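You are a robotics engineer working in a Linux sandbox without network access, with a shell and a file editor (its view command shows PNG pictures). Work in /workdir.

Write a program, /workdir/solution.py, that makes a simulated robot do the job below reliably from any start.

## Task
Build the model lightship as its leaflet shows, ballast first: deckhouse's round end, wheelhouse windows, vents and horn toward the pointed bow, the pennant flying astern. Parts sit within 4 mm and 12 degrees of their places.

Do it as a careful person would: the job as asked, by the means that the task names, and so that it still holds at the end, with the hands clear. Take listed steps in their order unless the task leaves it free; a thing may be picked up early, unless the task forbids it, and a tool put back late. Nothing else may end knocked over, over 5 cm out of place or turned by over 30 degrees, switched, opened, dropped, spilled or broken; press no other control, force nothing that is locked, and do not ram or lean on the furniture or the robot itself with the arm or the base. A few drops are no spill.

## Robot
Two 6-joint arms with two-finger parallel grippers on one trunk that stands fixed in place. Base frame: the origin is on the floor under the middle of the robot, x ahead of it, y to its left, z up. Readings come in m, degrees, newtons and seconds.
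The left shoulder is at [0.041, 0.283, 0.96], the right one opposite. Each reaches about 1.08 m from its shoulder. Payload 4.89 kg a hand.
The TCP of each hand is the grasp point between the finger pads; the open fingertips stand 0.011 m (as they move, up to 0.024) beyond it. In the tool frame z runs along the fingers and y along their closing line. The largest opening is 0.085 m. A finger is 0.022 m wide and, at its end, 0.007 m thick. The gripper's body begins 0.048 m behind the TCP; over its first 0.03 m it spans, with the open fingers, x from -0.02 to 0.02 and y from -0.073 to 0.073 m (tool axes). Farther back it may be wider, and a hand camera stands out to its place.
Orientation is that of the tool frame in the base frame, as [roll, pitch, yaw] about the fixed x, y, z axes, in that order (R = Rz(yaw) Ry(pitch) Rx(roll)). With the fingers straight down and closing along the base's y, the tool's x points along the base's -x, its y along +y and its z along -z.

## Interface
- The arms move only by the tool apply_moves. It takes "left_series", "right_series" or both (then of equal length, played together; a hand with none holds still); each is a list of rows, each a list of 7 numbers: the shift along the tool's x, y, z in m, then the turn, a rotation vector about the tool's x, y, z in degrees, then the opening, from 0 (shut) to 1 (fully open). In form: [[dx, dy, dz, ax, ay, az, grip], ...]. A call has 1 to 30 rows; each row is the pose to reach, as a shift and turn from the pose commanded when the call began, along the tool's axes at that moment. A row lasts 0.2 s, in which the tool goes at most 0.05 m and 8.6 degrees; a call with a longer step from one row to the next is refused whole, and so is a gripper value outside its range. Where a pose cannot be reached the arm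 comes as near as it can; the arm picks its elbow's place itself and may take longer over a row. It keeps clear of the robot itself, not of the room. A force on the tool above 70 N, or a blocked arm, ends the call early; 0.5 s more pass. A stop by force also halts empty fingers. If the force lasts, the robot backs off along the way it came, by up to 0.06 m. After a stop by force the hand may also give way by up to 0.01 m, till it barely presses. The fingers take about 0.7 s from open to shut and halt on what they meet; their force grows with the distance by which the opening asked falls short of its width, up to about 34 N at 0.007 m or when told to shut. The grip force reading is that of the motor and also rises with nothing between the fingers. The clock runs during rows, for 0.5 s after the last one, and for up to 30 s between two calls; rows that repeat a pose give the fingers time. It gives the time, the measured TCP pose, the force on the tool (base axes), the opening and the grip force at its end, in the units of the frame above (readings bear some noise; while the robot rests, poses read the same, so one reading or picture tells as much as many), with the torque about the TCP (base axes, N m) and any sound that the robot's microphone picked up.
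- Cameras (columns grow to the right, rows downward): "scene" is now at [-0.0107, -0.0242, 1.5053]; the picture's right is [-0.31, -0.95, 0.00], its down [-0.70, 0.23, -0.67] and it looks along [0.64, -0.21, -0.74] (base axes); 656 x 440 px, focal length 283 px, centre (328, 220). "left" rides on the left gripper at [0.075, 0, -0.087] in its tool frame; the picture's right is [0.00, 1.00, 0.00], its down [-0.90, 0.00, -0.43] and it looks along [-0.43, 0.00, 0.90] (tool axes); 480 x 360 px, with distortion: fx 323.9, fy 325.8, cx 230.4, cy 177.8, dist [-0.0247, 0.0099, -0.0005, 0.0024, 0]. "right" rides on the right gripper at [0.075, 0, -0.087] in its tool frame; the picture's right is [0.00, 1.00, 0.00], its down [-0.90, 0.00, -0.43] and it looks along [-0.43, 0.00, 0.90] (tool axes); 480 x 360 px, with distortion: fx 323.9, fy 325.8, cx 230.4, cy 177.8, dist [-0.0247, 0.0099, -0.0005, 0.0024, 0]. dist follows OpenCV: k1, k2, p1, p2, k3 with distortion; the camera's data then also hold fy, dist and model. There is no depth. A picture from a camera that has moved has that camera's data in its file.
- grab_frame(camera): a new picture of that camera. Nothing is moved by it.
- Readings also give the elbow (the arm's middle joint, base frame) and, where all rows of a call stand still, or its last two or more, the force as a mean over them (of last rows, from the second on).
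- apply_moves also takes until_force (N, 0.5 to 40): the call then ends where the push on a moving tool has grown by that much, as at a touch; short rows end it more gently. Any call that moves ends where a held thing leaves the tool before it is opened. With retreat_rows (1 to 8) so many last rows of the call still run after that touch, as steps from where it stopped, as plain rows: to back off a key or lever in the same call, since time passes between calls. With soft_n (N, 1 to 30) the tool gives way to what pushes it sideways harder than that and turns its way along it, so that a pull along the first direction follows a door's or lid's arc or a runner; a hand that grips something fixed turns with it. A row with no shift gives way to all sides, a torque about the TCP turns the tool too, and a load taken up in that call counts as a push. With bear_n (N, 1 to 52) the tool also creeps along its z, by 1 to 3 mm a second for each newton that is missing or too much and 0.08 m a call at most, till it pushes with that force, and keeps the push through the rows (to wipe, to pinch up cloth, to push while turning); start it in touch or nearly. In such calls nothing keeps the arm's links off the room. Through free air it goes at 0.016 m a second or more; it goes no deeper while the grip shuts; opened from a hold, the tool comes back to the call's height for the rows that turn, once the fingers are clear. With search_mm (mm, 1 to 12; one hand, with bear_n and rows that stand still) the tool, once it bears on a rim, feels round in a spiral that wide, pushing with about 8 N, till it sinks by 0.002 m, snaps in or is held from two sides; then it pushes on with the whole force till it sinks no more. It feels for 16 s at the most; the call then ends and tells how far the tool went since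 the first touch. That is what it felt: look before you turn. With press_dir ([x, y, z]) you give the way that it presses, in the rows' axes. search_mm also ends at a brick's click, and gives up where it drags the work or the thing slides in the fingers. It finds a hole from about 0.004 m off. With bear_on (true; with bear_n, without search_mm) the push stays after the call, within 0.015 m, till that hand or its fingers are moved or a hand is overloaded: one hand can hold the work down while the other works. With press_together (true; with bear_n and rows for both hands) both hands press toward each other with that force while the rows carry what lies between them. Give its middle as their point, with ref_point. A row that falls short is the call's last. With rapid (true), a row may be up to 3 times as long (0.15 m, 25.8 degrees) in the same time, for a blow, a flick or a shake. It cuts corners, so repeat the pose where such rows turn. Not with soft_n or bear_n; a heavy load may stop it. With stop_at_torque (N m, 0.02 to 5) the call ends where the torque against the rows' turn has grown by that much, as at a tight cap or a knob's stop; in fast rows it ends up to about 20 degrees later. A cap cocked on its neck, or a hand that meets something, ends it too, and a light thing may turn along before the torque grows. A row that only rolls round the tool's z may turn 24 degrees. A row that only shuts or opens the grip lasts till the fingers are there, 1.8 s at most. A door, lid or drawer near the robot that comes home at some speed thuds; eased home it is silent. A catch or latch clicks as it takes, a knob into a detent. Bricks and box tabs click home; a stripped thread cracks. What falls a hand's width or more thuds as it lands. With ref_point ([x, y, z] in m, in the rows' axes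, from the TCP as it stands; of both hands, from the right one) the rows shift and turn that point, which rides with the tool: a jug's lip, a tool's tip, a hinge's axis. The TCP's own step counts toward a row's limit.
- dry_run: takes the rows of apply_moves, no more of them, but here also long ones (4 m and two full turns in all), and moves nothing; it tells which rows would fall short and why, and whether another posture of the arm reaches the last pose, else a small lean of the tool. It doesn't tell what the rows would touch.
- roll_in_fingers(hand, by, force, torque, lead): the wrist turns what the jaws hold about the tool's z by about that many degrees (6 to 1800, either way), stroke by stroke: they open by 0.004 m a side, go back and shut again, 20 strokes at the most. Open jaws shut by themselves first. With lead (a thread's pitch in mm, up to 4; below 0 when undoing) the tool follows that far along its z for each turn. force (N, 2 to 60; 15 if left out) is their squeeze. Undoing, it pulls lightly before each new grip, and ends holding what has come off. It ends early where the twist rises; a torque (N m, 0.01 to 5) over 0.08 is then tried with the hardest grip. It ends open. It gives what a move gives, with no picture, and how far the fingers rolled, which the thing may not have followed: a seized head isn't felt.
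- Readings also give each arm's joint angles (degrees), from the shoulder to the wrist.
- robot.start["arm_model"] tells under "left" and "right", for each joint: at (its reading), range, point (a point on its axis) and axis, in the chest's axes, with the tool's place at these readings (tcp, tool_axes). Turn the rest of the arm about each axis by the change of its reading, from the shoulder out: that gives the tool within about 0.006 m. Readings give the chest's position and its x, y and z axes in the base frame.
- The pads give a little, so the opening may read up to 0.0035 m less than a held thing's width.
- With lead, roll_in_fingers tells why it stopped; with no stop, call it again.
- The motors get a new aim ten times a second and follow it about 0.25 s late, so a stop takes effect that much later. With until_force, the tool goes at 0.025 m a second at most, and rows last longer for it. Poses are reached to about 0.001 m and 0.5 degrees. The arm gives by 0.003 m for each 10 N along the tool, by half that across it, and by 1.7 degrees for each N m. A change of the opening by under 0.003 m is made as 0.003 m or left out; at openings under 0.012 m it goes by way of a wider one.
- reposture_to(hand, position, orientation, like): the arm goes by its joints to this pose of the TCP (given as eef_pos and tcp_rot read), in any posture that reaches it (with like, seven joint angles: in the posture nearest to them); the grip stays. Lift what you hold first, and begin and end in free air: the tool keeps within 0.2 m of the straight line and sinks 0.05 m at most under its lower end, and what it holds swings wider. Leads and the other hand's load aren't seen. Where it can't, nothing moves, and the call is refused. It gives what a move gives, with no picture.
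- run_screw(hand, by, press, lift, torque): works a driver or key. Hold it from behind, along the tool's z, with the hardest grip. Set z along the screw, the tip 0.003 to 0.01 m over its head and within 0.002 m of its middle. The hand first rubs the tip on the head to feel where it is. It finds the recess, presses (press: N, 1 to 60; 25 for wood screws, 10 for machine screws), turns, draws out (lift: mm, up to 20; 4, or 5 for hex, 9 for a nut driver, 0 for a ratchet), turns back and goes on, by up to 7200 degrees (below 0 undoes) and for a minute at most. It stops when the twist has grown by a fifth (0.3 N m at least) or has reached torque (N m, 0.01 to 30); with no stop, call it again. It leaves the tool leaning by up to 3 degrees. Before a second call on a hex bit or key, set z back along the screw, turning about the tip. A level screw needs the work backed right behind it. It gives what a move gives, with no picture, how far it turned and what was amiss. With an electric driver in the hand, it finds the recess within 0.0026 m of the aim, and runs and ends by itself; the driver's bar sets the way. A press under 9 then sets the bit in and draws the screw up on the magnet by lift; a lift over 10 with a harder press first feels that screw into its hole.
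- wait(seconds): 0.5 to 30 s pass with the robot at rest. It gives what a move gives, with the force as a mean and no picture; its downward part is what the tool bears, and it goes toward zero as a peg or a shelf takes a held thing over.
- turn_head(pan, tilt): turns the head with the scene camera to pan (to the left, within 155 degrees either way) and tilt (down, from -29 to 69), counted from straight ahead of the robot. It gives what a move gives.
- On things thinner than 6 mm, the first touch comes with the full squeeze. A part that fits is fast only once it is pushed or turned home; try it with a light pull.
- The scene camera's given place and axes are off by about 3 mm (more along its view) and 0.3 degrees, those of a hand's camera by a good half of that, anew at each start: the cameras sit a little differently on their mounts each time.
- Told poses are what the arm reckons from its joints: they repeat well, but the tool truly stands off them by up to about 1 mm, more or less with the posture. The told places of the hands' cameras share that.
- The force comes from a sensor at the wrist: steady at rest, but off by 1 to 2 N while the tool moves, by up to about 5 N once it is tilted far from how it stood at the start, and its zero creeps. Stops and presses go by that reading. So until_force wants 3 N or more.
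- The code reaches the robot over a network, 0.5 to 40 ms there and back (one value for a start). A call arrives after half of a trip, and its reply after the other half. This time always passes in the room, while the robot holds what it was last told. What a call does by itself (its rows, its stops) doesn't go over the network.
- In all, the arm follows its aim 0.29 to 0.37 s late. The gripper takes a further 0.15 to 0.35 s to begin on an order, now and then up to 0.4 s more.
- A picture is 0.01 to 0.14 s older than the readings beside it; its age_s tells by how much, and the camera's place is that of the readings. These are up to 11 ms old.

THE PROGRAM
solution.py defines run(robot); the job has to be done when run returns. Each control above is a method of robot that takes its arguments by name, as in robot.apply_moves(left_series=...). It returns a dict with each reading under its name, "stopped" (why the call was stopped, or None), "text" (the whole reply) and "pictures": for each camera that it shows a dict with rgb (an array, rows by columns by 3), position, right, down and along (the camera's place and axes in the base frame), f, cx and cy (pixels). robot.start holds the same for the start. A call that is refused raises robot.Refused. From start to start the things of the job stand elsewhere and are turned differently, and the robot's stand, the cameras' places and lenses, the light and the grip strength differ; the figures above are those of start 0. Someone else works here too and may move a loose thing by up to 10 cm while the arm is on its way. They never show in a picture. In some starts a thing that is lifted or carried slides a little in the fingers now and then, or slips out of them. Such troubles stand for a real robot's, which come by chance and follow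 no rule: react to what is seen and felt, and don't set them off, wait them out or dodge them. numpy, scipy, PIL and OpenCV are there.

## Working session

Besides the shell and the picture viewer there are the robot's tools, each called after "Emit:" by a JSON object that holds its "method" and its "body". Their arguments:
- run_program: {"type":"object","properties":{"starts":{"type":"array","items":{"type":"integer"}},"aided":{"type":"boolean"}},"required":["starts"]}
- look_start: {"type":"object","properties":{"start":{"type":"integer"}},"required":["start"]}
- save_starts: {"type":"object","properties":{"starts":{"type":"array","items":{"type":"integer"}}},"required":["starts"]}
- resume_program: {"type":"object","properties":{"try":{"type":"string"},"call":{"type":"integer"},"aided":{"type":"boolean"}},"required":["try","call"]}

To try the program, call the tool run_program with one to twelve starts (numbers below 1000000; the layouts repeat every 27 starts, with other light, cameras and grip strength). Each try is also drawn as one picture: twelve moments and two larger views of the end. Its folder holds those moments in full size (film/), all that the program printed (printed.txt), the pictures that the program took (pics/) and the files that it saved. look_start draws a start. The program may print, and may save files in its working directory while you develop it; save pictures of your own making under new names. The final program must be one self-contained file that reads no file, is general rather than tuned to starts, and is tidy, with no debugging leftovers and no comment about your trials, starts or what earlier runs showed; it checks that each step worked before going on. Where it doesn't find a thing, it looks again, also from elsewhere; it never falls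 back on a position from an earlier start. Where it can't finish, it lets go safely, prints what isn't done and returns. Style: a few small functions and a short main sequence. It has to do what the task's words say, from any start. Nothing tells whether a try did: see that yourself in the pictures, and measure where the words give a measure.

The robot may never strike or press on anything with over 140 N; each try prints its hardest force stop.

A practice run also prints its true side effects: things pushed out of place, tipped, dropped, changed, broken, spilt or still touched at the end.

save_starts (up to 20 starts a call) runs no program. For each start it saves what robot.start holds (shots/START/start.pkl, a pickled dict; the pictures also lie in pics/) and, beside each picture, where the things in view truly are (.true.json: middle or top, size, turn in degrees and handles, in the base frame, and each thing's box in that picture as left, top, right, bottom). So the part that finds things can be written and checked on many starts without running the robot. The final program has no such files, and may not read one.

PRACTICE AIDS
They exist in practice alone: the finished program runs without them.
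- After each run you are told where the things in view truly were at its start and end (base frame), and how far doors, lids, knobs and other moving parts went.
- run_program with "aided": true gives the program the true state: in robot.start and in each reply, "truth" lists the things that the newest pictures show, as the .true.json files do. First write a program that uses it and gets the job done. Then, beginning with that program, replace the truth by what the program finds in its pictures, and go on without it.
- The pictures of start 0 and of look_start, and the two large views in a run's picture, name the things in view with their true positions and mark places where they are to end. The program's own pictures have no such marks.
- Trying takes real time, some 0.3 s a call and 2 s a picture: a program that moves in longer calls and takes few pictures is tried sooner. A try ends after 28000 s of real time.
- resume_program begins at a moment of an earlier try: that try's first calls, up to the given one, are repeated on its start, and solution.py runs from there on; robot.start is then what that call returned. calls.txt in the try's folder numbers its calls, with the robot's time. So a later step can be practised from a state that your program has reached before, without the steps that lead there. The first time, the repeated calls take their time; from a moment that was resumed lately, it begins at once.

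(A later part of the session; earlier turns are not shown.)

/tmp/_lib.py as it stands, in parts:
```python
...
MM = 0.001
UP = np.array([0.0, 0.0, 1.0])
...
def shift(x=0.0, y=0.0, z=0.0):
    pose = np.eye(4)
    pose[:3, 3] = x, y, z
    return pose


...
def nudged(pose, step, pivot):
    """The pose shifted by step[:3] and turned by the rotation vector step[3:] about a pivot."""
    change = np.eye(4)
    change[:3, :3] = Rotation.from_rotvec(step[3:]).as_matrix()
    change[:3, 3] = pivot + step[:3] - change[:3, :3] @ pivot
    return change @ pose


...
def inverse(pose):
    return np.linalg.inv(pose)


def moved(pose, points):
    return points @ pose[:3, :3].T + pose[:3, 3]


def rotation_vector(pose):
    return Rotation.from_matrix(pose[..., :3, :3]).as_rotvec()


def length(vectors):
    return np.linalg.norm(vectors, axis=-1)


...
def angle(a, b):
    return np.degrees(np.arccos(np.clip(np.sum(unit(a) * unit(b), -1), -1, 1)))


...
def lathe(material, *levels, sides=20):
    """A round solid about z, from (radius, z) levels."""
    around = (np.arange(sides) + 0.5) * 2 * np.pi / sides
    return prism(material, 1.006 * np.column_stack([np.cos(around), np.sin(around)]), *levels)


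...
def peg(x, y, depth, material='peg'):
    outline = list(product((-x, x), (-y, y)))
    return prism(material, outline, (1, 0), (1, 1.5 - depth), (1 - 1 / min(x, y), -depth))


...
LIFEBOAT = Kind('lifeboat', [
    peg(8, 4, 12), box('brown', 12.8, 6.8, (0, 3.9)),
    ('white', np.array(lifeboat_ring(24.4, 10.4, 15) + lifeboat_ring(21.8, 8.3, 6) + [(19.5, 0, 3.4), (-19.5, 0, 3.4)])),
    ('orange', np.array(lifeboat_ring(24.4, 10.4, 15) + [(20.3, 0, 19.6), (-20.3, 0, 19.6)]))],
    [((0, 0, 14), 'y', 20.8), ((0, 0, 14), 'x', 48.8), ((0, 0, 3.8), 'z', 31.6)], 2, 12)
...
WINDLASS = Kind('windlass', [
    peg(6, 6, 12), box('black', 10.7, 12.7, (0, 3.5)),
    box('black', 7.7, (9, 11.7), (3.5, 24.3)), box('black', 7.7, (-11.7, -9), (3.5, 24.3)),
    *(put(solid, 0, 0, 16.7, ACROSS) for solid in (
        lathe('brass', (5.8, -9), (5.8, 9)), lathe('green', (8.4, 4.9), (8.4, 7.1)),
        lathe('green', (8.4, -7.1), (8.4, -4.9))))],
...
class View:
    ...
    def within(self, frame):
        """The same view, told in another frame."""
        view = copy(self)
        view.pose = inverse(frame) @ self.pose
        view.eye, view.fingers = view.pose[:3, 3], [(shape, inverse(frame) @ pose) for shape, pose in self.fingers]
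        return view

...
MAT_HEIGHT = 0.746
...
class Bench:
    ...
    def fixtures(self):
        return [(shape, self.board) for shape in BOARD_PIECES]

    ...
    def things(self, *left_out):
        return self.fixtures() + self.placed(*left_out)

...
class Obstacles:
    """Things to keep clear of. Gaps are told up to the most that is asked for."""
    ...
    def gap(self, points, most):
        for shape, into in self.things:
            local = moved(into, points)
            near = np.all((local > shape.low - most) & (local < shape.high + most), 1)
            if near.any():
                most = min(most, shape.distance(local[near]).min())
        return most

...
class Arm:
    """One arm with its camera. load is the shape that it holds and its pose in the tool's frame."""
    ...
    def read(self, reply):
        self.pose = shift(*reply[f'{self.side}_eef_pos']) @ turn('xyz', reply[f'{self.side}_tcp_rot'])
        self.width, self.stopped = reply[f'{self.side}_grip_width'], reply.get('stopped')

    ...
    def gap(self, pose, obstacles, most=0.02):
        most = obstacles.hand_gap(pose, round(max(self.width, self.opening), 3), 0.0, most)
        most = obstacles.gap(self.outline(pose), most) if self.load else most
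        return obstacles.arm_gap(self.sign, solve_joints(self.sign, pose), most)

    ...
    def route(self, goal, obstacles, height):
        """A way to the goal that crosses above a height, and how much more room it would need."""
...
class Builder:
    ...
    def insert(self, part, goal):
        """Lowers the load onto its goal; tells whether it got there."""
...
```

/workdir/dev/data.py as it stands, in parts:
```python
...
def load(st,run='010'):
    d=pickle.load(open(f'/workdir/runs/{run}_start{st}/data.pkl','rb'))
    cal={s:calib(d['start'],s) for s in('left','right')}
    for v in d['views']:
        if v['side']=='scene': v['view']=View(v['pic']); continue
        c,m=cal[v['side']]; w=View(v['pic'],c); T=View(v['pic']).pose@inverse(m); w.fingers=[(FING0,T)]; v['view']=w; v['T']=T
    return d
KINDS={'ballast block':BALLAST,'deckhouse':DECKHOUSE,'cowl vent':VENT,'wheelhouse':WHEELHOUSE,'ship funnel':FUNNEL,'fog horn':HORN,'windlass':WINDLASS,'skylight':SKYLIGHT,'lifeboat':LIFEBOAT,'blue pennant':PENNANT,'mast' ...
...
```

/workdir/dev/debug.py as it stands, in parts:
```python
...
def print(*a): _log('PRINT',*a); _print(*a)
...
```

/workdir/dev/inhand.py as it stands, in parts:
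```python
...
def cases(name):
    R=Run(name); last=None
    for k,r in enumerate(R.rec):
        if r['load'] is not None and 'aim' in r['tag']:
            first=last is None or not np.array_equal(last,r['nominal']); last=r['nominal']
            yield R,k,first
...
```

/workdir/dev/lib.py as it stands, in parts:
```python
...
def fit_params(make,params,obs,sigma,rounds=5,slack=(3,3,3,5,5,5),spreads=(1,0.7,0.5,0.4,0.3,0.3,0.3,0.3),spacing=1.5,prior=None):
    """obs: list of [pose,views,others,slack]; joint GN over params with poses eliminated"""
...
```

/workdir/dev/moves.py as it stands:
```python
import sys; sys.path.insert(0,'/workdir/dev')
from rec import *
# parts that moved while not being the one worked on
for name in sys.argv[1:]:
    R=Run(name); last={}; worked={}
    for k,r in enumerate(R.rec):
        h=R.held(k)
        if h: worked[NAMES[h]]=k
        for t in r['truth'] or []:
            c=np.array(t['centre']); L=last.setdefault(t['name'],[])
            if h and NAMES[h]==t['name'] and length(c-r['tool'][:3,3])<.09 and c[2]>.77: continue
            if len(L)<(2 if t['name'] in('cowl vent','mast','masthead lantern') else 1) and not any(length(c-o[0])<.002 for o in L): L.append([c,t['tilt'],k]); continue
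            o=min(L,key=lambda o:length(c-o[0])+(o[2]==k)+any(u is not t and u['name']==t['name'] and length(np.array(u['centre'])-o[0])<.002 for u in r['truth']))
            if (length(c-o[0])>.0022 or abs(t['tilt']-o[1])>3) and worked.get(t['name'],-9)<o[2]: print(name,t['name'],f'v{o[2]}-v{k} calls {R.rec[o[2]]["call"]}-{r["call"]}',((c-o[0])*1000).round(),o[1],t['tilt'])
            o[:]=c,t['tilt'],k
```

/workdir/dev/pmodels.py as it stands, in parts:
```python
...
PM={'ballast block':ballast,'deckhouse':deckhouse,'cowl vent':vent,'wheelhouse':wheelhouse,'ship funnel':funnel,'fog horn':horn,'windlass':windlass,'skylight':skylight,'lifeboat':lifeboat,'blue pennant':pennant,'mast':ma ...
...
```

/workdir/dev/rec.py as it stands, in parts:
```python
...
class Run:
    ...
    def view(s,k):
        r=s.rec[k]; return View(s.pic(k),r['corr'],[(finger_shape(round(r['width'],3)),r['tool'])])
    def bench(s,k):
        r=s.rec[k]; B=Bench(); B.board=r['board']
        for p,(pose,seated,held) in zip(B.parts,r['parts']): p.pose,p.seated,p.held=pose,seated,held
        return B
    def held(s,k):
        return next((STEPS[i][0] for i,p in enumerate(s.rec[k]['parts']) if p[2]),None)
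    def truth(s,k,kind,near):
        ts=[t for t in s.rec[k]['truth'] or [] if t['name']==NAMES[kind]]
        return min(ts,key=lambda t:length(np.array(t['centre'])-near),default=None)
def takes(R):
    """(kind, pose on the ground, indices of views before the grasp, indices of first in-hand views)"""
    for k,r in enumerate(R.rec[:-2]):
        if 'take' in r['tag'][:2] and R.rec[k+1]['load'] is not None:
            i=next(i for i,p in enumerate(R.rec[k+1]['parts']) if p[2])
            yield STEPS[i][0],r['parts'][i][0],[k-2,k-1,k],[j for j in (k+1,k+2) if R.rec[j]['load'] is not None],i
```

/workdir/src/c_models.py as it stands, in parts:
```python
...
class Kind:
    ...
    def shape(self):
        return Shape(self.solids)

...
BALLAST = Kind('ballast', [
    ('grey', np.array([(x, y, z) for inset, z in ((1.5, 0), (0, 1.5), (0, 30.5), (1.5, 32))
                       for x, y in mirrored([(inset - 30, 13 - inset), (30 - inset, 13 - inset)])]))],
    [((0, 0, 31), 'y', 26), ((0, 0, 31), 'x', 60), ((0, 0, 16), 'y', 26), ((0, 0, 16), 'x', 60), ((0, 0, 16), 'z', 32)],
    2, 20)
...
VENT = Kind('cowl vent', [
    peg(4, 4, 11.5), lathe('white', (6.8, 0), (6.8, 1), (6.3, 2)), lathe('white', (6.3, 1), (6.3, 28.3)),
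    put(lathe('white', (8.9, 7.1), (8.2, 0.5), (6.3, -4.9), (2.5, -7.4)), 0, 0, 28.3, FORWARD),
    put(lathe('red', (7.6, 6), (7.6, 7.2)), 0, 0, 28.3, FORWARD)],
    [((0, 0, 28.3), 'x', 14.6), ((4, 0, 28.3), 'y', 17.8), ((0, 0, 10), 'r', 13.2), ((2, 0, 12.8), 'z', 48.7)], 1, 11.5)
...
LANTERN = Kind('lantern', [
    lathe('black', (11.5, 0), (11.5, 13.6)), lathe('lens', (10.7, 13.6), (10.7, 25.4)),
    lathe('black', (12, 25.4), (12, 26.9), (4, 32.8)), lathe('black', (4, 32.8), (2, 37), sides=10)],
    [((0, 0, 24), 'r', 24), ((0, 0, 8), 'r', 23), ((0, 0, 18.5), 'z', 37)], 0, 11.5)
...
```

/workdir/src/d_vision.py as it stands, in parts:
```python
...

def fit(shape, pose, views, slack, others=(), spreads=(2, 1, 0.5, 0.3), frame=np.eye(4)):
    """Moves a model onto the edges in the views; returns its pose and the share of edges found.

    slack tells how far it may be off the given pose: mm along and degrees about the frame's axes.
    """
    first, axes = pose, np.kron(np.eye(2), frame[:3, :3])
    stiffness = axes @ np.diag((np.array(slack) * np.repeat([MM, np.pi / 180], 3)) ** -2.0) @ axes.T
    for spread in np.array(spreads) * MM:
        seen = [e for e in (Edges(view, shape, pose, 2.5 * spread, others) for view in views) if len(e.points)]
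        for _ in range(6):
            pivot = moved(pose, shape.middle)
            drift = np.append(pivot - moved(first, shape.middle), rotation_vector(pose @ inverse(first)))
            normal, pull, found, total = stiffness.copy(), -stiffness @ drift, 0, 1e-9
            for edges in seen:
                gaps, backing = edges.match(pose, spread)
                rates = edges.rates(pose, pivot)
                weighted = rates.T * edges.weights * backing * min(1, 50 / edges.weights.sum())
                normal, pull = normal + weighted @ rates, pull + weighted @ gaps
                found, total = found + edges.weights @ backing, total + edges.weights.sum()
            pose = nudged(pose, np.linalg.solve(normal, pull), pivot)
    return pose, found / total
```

View /tmp/m.png

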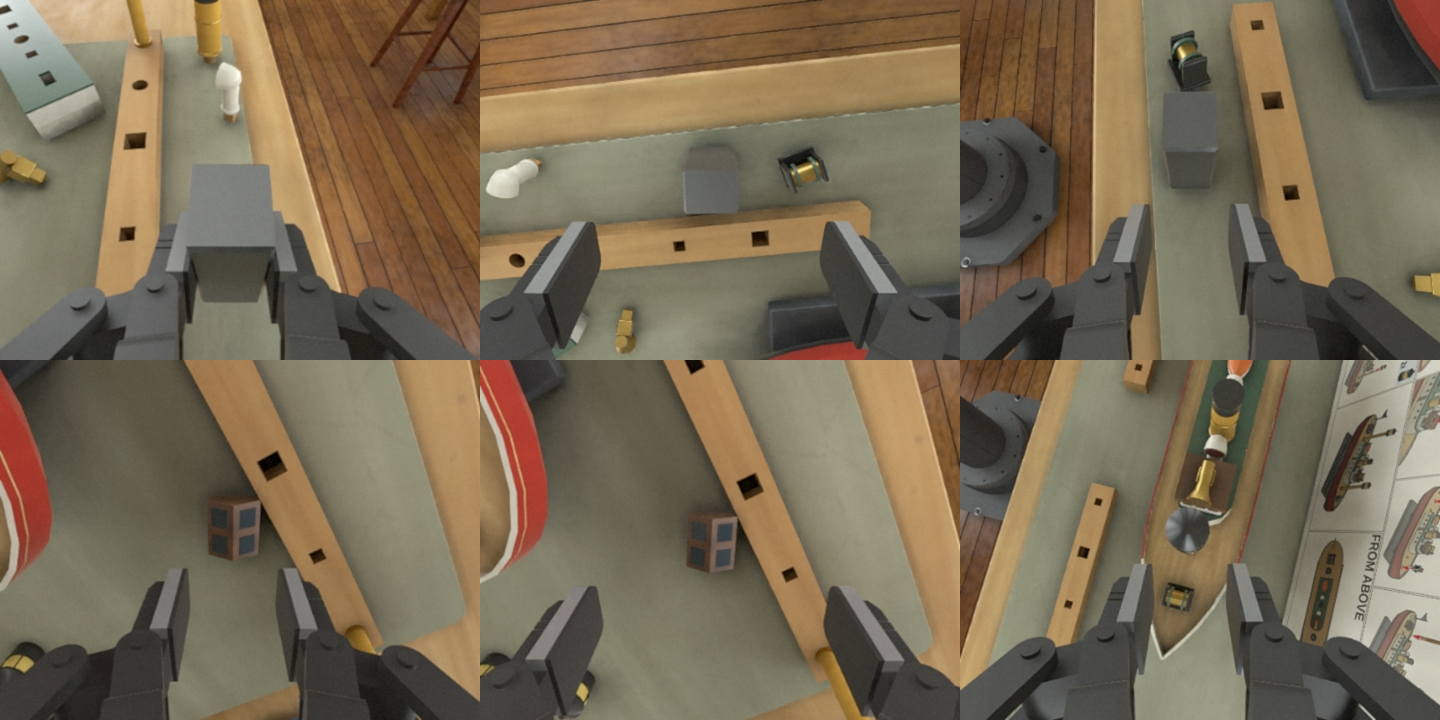

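```bash
cd /workdir && export OMP_NUM_THREADS=1 && sed -i "s/for t in r\['truth'\] or \[\]:/for t in [dict({'tilt':0},**u) for u in r['truth'] or []]:/; s/u is not t and u\['name'\]/u['centre']!=t['centre'] and u['name']/" dev/moves.py && python3 dev/moves.py 108 109 110 111 112 113; python3 - <<'E'
import sys; sys.path.insert(0,'/workdir/dev')
from rec import *
R=Run(110)
for k in range(19,30):
    t=R.truth(k,WINDLASS,np.zeros(3)); B=R.bench(k); r=R.rec[k]
    print(k,r['side'],r['tag'][:2],t and (moved(inverse(B.board),np.array(t['centre']))*1000,t['tilt']),'belief',moved(inverse(B.board),B.parts[9].centre)*1000,'tool',moved(inverse(B.board),r['tool'][:3,3])*1000,r['tool'][:3,2]@B.board[:3,:3])
E
```

```text
108 cowl vent v54-v55 calls 251-262 [4. 2. 0.] 0 0
108 lifeboat v99-v100 calls 475-486 [-17.  -5.  -8.] 0 77
110 ballast block v14-v15 calls 50-59 [  8. -64.   0.] 0 0
110 masthead lantern v14-v15 calls 50-59 [3. 0. 1.] 19 32
110 windlass v24-v25 calls 99-107 [-11.  26.  -5.] 0 93
111 wheelhouse v50-v51 calls 205-216 [46. 43. -7.] 0 86
113 ballast block v13-v14 calls 45-49 [80. 10.  0.] 0 0
19 left ['take', 'seat'] (array([ 109.31, -170.  ,   18.85]), 0) belief [ 109.86 -169.78   18.16] tool [-295.19  -56.39   82.63] [ 0.5  -0.06 -0.86]
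20 left ['aim', 'place'] (array([ 109.31, -170.  ,   18.85]), 0) belief [ 109.86 -169.78   18.16] tool [ 121.23 -170.57   88.36] [ 0.86 -0.08 -0.5 ]
21 left ['aim', 'place'] (array([ 109.31, -170.  ,   18.85]), 0) belief [ 109.86 -169.78   18.16] tool [ 155.22 -173.51   77.7 ] [ 0.86 -0.09 -0.5 ]
22 right ['look', 'inspect'] (array([ 108.57, -170.12,   17.72]), 0) belief [ 109.86 -169.78   18.16] tool [ 169.99 -178.11  133.41] [-0.01 -0.13 -0.99]
23 right ['look', 'inspect'] (array([ 108.57, -170.12,   17.72]), 0) belief [ 109.86 -169.78   18.16] tool [ 215.87 -178.67  123.61] [-0.28  0.03 -0.96]
24 right ['take', 'seat'] (array([ 109.45, -168.95,   19.07]), 0) belief [ 109.86 -169.78   18.16] tool [ 236.64 -180.77   80.62] [-0.7   0.06 -0.71]
25 right ['aim', 'place'] (array([  82.46, -177.22,   14.08]), 93) belief [ 109.86 -169.78   18.16] tool [   2.96 -148.1    89.61] [ 0.07  0.71 -0.7 ]
26 right ['aim', 'place'] (array([  82.46, -177.22,   14.08]), 93) belief [ 109.86 -169.78   18.16] tool [  -1.11 -183.57   79.31] [ 0.07  0.7  -0.71]
27 right ['look', 'inspect'] (array([  81.87, -178.74,   13.89]), 93) belief [ 109.86 -169.78   18.16] tool [  18.61 -216.48  109.85] [-0.11  0.26 -0.96]
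28 right ['look', 'inspect'] (array([  81.87, -178.74,   13.89]), 93) belief [ 109.86 -169.78   18.16] tool [   3.92 -172.91  118.61] [ 0.12  0.06 -0.99]
29 left ['take', 'seat'] (array([  82.07, -178.12,   14.22]), 93) belief [  81.73 -179.81   14.54] tool [  -4.21 -226.91   72.8 ] [ 0.08  0.71 -0.7 ]
```

```bash
cd /workdir && export OMP_NUM_THREADS=1 && cat >> dev/rec.py <<'E'
def stub(R,k):
    r=R.rec[k]; a=Arm.__new__(Arm); a.side=r['side']; a.sign=1 if a.side=='left' else -1; a.pose=r['tool']; a.width=a.opening=r['width']
    a.load=None if r['load'] is None else (R.held(k).shape,r['load']); a.mount=inverse(r['tool'])@R.view(k).pose; return a
E
python3 - <<'E'
import sys; sys.path.insert(0,'/workdir/dev')
from rec import *
R=Run(110); a=stub(R,25); B=R.bench(25); goal=a.pose; g=R.rec[24]['tool']@shift(z=.06); a.pose=shift(z=.04)@g
ob=Obstacles(B.things()); w=Obstacles([(WINDLASS.shape,B.parts[9].pose)])
print(B.board[:3,:3].T@g[:3,:3],[a.gap(p,w,.1) for p in (R.rec[24]['tool'],g,a.pose)])
for h in(.09,.13):
    P,lack=a.route(goal,ob,MAT_HEIGHT+h); print(h,lack,len(P),np.array([a.gap(p,w,.1)*1000 for p in P]).round())
E
sed -n 99,108p runs/013_start110/calls.txt; ls runs/013_start110/film
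```

```text
[[-0.71  0.09 -0.7 ]
 [ 0.06  1.    0.06]
 [ 0.7  -0.   -0.71]] [np.float32(0.0643326), np.float32(0.025508799), np.float32(0.026372887)]
0.09 0.04095415252814527 24 [27. 42. 55. 50. 39. 26. 15.  8.  3. -1. -2.  1.  2.  8. 15. 22. 31. 39. 49. 59. 64. 63. 56. 52.]
0.13 0.04112560082375605 26 [27. 49. 80. 95. 90. 79. 66. 55. 45. 37. 30. 26. 24. 24. 27. 34. 41. 50. 60. 73. 87. 94. 80. 64. 57. 52.]
99 196.8 s grab_frame
100 198.3 s apply_moves
101 200.8 s apply_moves
102 202.2 s apply_moves
103 203.9 s apply_moves
104 209.0 s apply_moves
105 210.5 s apply_moves
106 211.5 s wait
107 211.5 s grab_frame
108 212.9 s apply_moves
00_0s.png
01_38s.png
02_93s.png
03_146s.png
04_204s.png
05_303s.png
06_422s.png
07_582s.png
08_803s.png
09_943s.png
10_1106s.png
11_1244s.png
```

```bash
cd /workdir && export OMP_NUM_THREADS=1 && cat > dev/refit.py <<'E'
import sys; sys.path.insert(0,'/workdir/dev')
from rec import *
from pmodels import PM
ALL=json.load(open('/workdir/dev/params.json'))
RS=[Run(n) for n in range(108,114)]
BAD={(108,37),(108,138),(112,170),(112,176),(111,66),(112,15),(110,126)}
for name in PM:
    if not any(a in name for a in sys.argv[1].split(',')): continue
    kind=KINDS[name]; obs=[]; f=PM[name]; P=ALL[name]
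    for n,R in zip(range(108,114),RS):
        c=0
        for k,pose,vs,hs,i in takes(R):
            if k is not kind or c>=3: continue
            c+=1
            obs.append([pose,[R.view(j) for j in vs],R.bench(vs[2]).fixtures()[2:],(2,2,1,2,2,3)])
            if (n,hs[0]) not in BAD: obs.append([R.rec[hs[0]]['nominal'],[R.view(j).within(R.rec[j]['tool']) for j in hs],[],(.3,.3,.15,2 if kind is LIFEBOAT else .5,.4,.5)])
    Q,sd,sc=fit_params(f,P,obs,0.3,4,spreads=(.5,.4,.3,.3))
    print(name,len(obs),' '.join(f'{k}={P[k]}>{Q[k]}' for k in P if abs(P[k]-Q[k])>.14),sc.mean().round(2),flush=True)
E
python3 dev/refit.py vent,lifeboat,lantern,wheel,funnel > /tmp/a.txt & python3 dev/refit.py horn,windlass,skylight,pennant,mast,ballast > /tmp/b.txt; wait; cat /tmp/a.txt /tmp/b.txt
```

```text
cowl vent 27 d=11.11>11.5 fr=6.73>6.93 fh=0.41>0.02 r=6.26>6.61 hz=28.49>28.24 mx=7.11>6.86 xb=-7.39>-7.54 0.8
wheelhouse 10 h=24.82>25.08 s=8.3>8.49 w1=21.26>20.89 d0=0.43>-0.16 d1=21.84>22.22 0.78
ship funnel 10 p=5.89>5.43 d=11.54>11.24 b=45.71>45.89 0.8
lifeboat 28 d=11.85>11.67 ch=3.85>3.63 k=19.47>19.66 m=8.29>8.09 mz=5.99>5.85 0.78
masthead lantern 10 h=13.58>14.1 h2=25.36>25.65 H=36.95>37.23 0.79
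ballast block 23 L=29.68>30.02 W=12.77>13.0 H=31.67>32.08 c=1.2>1.51 cb=0.74>1.41 0.69
fog horn 16 d=8.8>8.63 x1=6.23>6.65 x2=13.04>13.18 ri=8.27>8.91 0.73
windlass 10 bh=3.46>3.76 cx=7.69>7.55 gr=8.45>8.3 0.79
skylight 10 d=12.02>12.23 0.76
blue pennant 10 p=4.09>3.91 d=11.49>11.63 b=5.89>5.72 H=65.37>65.61 fx=34.09>33.95 f1=59.88>59.71 0.78
mast 15 p=4.95>4.81 cr=6.63>6.47 ch=3.87>4.72 t0=100.7>100.88 t1=103.75>103.97 H=115.5>115.76 0.79
masthead lantern 10 h=13.58>14.1 h2=25.36>25.65 H=36.95>37.23 0.79
```

```bash
cd /workdir && export OMP_NUM_THREADS=1 && python3 - <<'E'
p='src/c_models.py'; s=open(p).read()
s=s.replace("peg(4, 4, 11.5), lathe('white', (6.8, 0), (6.8, 1), (6.3, 2)), lathe('white', (6.3, 1), (6.3, 28.3)),","peg(4, 4, 11.7), lathe('white', (7, 0), (6.55, 1.8)), lathe('white', (6.55, 1), (6.55, 28.3)),")
s=s.replace("lathe('white', (8.9, 7.1), (8.2, 0.5), (6.3, -4.9), (2.5, -7.4))","lathe('white', (8.9, 7), (8.2, 0.5), (6.3, -4.9), (2.5, -7.5))").replace("lathe('red', (7.6, 6), (7.6, 7.2))","lathe('red', (7.6, 6), (7.6, 7.1))")
s=s.replace("lathe('black', (11.5, 0), (11.5, 13.6)), lathe('lens', (10.7, 13.6), (10.7, 25.4)),\n    lathe('black', (12, 25.4),","lathe('black', (11.5, 0), (11.5, 14)), lathe('lens', (10.7, 14), (10.7, 25.6)),\n    lathe('black', (12, 25.6),")
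open(p,'w').write(s)
p='src/d_vision.py'; s=open(p).read()
s=s.replace("spreads=(2, 1, 0.5, 0.3), frame=np.eye(4)):","spreads=(2, 1, 0.5, 0.3), frame=None):")
s=s.replace("""    slack tells how far it may be off the given pose: mm along and degrees about the frame's axes.
    \"\"\"
    first, axes = pose, np.kron(np.eye(2), frame[:3, :3])
""","""    slack tells how far it may be off the given pose: mm along and degrees about the axes of
    the frame, or else the base's axes through the model's middle.
    \"\"\"
    frame = shift(*moved(pose, shape.middle)) if frame is None else frame
    first, anchor, axes = pose, moved(inverse(pose), frame[:3, 3]), np.kron(np.eye(2), frame[:3, :3])
""")
s=s.replace("pivot = moved(pose, shape.middle)\n            drift = np.append(pivot - moved(first, shape.middle),","pivot = moved(pose, anchor)\n            drift = np.append(pivot - frame[:3, 3],")
open(p,'w').write(s)
E
cat > dev/handfit.py <<'E'
import sys,time; sys.path.insert(0,'/workdir/dev')
from inhand import *
def in_fingers(kind,pose,views,grip):
    roll=3 if kind is LIFEBOAT else .7
    out=[]
    for x,z,t in [(0,0,0),(-2.5,0,0),(2.5,0,0),(0,2.5,0),(0,5,0),(0,8,0),(0,0,7),(0,0,-7)]:
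        st=nudged(pose,np.array([x*MM,0,z*MM,0,np.radians(t),0]),grip)
        p,e=fit(kind.shape,st,views,(.2 if z else .5,.3,1 if z else .15,roll,.6,.7),spreads=(1,.6,.3),frame=shift(*grip))
        out.append((e-.03*((x,z,t)!=(0,0,0))-.02*(t!=0),e,p,(x,z,t)))
    return out
def grip_point(kind,nom,width):
    c=min(kind.grips,key=lambda g:abs(g[2]-width*1000-.4)+abs(moved(nom,np.array(g[0])*MM)[2]-.015)*50)
    return moved(nom,np.array(c[0])*MM)
if __name__=='__main__':
  for name in sys.argv[1:]:
    for R,k,first in cases(name):
        if not first or R.rec[k+1]['load'] is None: continue
        r=R.rec[k+1]; kind=R.held(k); sh=kind.shape; nom=r['nominal']; T=r['tool']; c=moved(T@nom,sh.middle); t=R.truth(k+1,kind,c)
        if not t: continue
        v=[R.view(j).within(R.rec[j]['tool']) for j in (k,k+1)]
        out=in_fingers(kind,nom,v,grip_point(kind,nom,r['width'])); s,e,p,h=max(out,key=lambda o:o[0])
        d=(np.array(t['centre'])-c)@T[:3,:3]*1000; f=(moved(p,sh.middle)-moved(nom,sh.middle))*1000; tip=(moved(p,UP*sh.low[2])-moved(nom,UP*sh.low[2]))*1000
        rv=np.degrees(rotation_vector(p@inverse(nom))); tt=min(t['tilt'],180-t['tilt']) if kind is BALLAST else t['tilt']
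        if length((d-f)[:2])>1.1 or abs(tt-angle((T@p)[:3,2],UP))>1.6 or h!=(0,0,0) or length(tip[:2])>1.2:
            print(name,k,kind.name,f"w{r['width']*1000:.0f} L{angle(T[:3,2],-UP):.0f}",'true',d.round(1),tt,'fit',f.round(1),f'{angle((T@p)[:3,2],UP):.0f}','rot',rv.round(1),'tip',tip[:2].round(1),h,f'e{e:.2f}/{out[0][1]:.2f}')
E
python3 dev/handfit.py 108 109 110 > /tmp/a.txt & python3 dev/handfit.py 111 112 113 > /tmp/b.txt; wait; cat /tmp/a.txt /tmp/b.txt | sed 's/  */ /g;s/\[ /[/g'
```

```text
108 15 ballast w60 L45 true [-1.4 0.4 2. ] 86 fit [-0.5 -0.6 0.2] 91 rot [-0.4 -0.8 -0.2] tip [-0.3 -0.6] (0, 0, 0) e0.59/0.59
108 37 cowl vent w14 L1 true [-0.5 0.8 1.5] 1 fit [0.6 0.4 0.1] 1 rot [0.7 0.2 0.5] tip [0.7 0.1] (0, 0, 0) e0.61/0.61
108 138 fog horn w28 L30 true [-2.2 0.5 -0.6] 4 fit [-1.8 -0.4 0. ] 2 rot [-1.3 0.9 -0.2] tip [-1.6 -0.1] (0, 0, 0) e0.67/0.67
109 37 cowl vent w14 L0 true [1.2 0.3 -0.2] 4 fit [1.7 0.3 0. ] 1 rot [0.2 1.6 0.1] tip [2.4 0.2] (0, 0, 0) e0.80/0.80
109 67 lifeboat w20 L0 true [-0.1 -0.4 0. ] 2 fit [-0.3 -0.5 2. ] 2 rot [-1.4 -0.1 0.3] tip [-0.3 -0.2] (0, 2.5, 0) e0.77/0.73
109 76 lifeboat w20 L0 true [0.5 0.3 -0.2] 3 fit [0.2 0.5 0. ] 3 rot [-3.1 -0.2 -0.5] tip [0.2 1.4] (0, 0, 0) e0.74/0.74
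110 33 ballast w26 L45 true [-2. -0.5 -2. ] 85 fit [-0.7 0.1 -0.1] 83 rot [0.4 7.5 -0. ] tip [-2.1 0.2] (0, 0, 7) e0.77/0.65
110 49 deckhouse w50 L0 true [-0.4 0.9 -1.4] 0 fit [0.8 -0.2 -0.2] 0 rot [0.1 0.3 -0. ] tip [0.9 -0.2] (0, 0, 0) e0.78/0.78
110 73 funnel w22 L0 true [-0.4 -0.9 -1.3] 0 fit [0.6 0. -0. ] 1 rot [0.1 0.6 -0. ] tip [1. -0.] (0, 0, 0) e0.79/0.79
110 126 lantern w24 L30 true [0.3 -0. -2.2] 5 fit [-0.1 0.2 -0. ] 0 rot [-0. -0.1 -0. ] tip [-0.2 0.2] (0, 0, 0) e0.75/0.75
111 21 deckhouse w50 L0 true [0.5 -0.2 -0.9] 2 fit [0.1 0.3 -0.8] 1 rot [-0.3 -1.2 -0. ] tip [-0.2 0.3] (0, 2.5, 0) e0.79/0.74
111 33 cowl vent w14 L0 true [0. -0. -0.2] 1 fit [-0.9 0.2 -0. ] 1 rot [0.4 -0.7 0.1] tip [-1.2 0.1] (0, 0, 0) e0.79/0.79
111 39 lifeboat w20 L0 true [0.1 1.3 -0.6] 4 fit [-0.7 0.6 -0. ] 3 rot [-3.2 0.2 -1.4] tip [-0.7 1.5] (0, 0, 0) e0.73/0.73
111 66 fog horn w12 L0 true [-0.1 -1. 1.2] 3 fit [0. 0.2 0. ] 1 rot [0. 0.4 -0.1] tip [0.1 0.2] (0, 0, 0) e0.65/0.65
111 90 mast w16 L0 true [0.7 -0.8 -0.6] 1 fit [-0.4 -0.3 -0. ] 1 rot [0.4 -0.3 -0. ] tip [-0.7 -0.7] (0, 0, 0) e0.77/0.77
111 102 lantern w23 L1 true [1.3 -0.6 -0.5] 1 fit [0.3 0.1 -0. ] 1 rot [0.2 -0.1 0.1] tip [0.3 -0. ] (0, 0, 0) e0.79/0.79
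112 15 ballast w26 L0 true [0.2 -0.2 2.9] 1 fit [-0.4 -0.5 3.3] 1 rot [0.2 -0.4 -0.1] tip [-0.5 -0.6] (0, 8, 0) e0.81/0.64
112 44 lifeboat w20 L0 true [-0.2 1.2 -0.8] 5 fit [0.1 0.1 0. ] 5 rot [-5. 0.4 -0.1] tip [0.2 1.5] (0, 0, 0) e0.76/0.76
112 53 lifeboat w48 L45 true [-1.2 -0.3 0.2] 2 fit [-0. 0.1 0. ] 0 rot [0.8 0.2 -0.1] tip [0. -0.1] (0, 0, 0) e0.80/0.80
112 67 lifeboat w20 L0 true [-0. 0.6 -1.1] 5 fit [-0.3 -0.5 0. ] 1 rot [-1.1 -0.3 0.7] tip [-0.4 -0.2] (0, 0, 0) e0.68/0.68
112 81 lifeboat w20 L0 true [-0.2 -0.3 0.8] 2 fit [-0.4 -1.9 2.4] 5 rot [4.6 -1. 0.8] tip [-0.7 -3.1] (0, 5, 0) e0.76/0.72
112 90 lifeboat w20 L0 true [-0.2 0.5 0.4] 3 fit [-0.1 -0.3 -0. ] 1 rot [0.2 -1.2 -0.5] tip [-0.4 -0.3] (0, 0, 0) e0.72/0.72
112 164 mast w16 L0 true [-1.3 0.5 -0.4] 0 fit [-0.2 0. -0. ] 0 rot [-0.1 -0.2 -0. ] tip [-0.4 0.2] (0, 0, 0) e0.79/0.79
112 170 mast w16 L0 true [-0.7 -0.6 7. ] 0 fit [-0.1 -0.4 5.3] 0 rot [-0.1 -0.2 -0. ] tip [-0.3 -0.3] (0, 2.5, 0) e0.78/0.67
112 176 lantern w23 L15 true [-2.8 0.6 -0.9] 2 fit [-3.6 0.1 -0. ] 2 rot [0. 1.8 -0.1] tip [-3.1 0.1] (-2.5, 0, 0) e0.80/0.64
113 32 cowl vent w14 L0 true [-0.6 -0.3 -1.1] 2 fit [-0.3 0.5 0. ] 0 rot [-0.2 -0.2 0.1] tip [-0.3 0.6] (0, 0, 0) e0.79/0.79
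113 44 lifeboat w48 L13 true [-1.1 -0.5 0.2] 78 fit [0.5 -0. 0.2] 77 rot [-1. 0.1 -0.1] tip [0.5 0. ] (0, 0, 0) e0.77/0.77
113 63 lifeboat w20 L1 true [0.7 -0.5 -0.1] 2 fit [0.6 0.4 0. ] 3 rot [-3.8 -0.4 -1.1] tip [0.5 1.5] (0, 0, 0) e0.69/0.69
113 72 lifeboat w20 L1 true [-0.1 0.2 0.2] 1 fit [0.1 0.6 -0. ] 3 rot [-4.1 -0.7 -1.4] tip [-0. 1.8] (0, 0, 0) e0.69/0.69
113 81 lifeboat w20 L1 true [-0.5 0.2 0.4] 1 fit [0.4 0.5 0. ] 2 rot [-3. -0.2 -1. ] tip [0.4 1.4] (0, 0, 0) e0.66/0.66
113 90 lifeboat w20 L1 true [0.3 0.4 1. ] 1 fit [0.3 1. 0. ] 4 rot [-4.3 0. -1.1] tip [0.3 2.1] (0, 0, 0) e0.69/0.69
113 99 lifeboat w20 L1 true [0.2 0.8 -0.2] 1 fit [0.2 1.1 0. ] 3 rot [-4.2 -0.2 -0.6] tip [0.2 2.3] (0, 0, 0) e0.69/0.69
113 108 lifeboat w20 L1 true [0.3 0.4 0. ] 1 fit [0.2 1.1 0.1] 4 rot [-4.2 0.3 -0.7] tip [0.2 2.2] (0, 0, 0) e0.70/0.70
```

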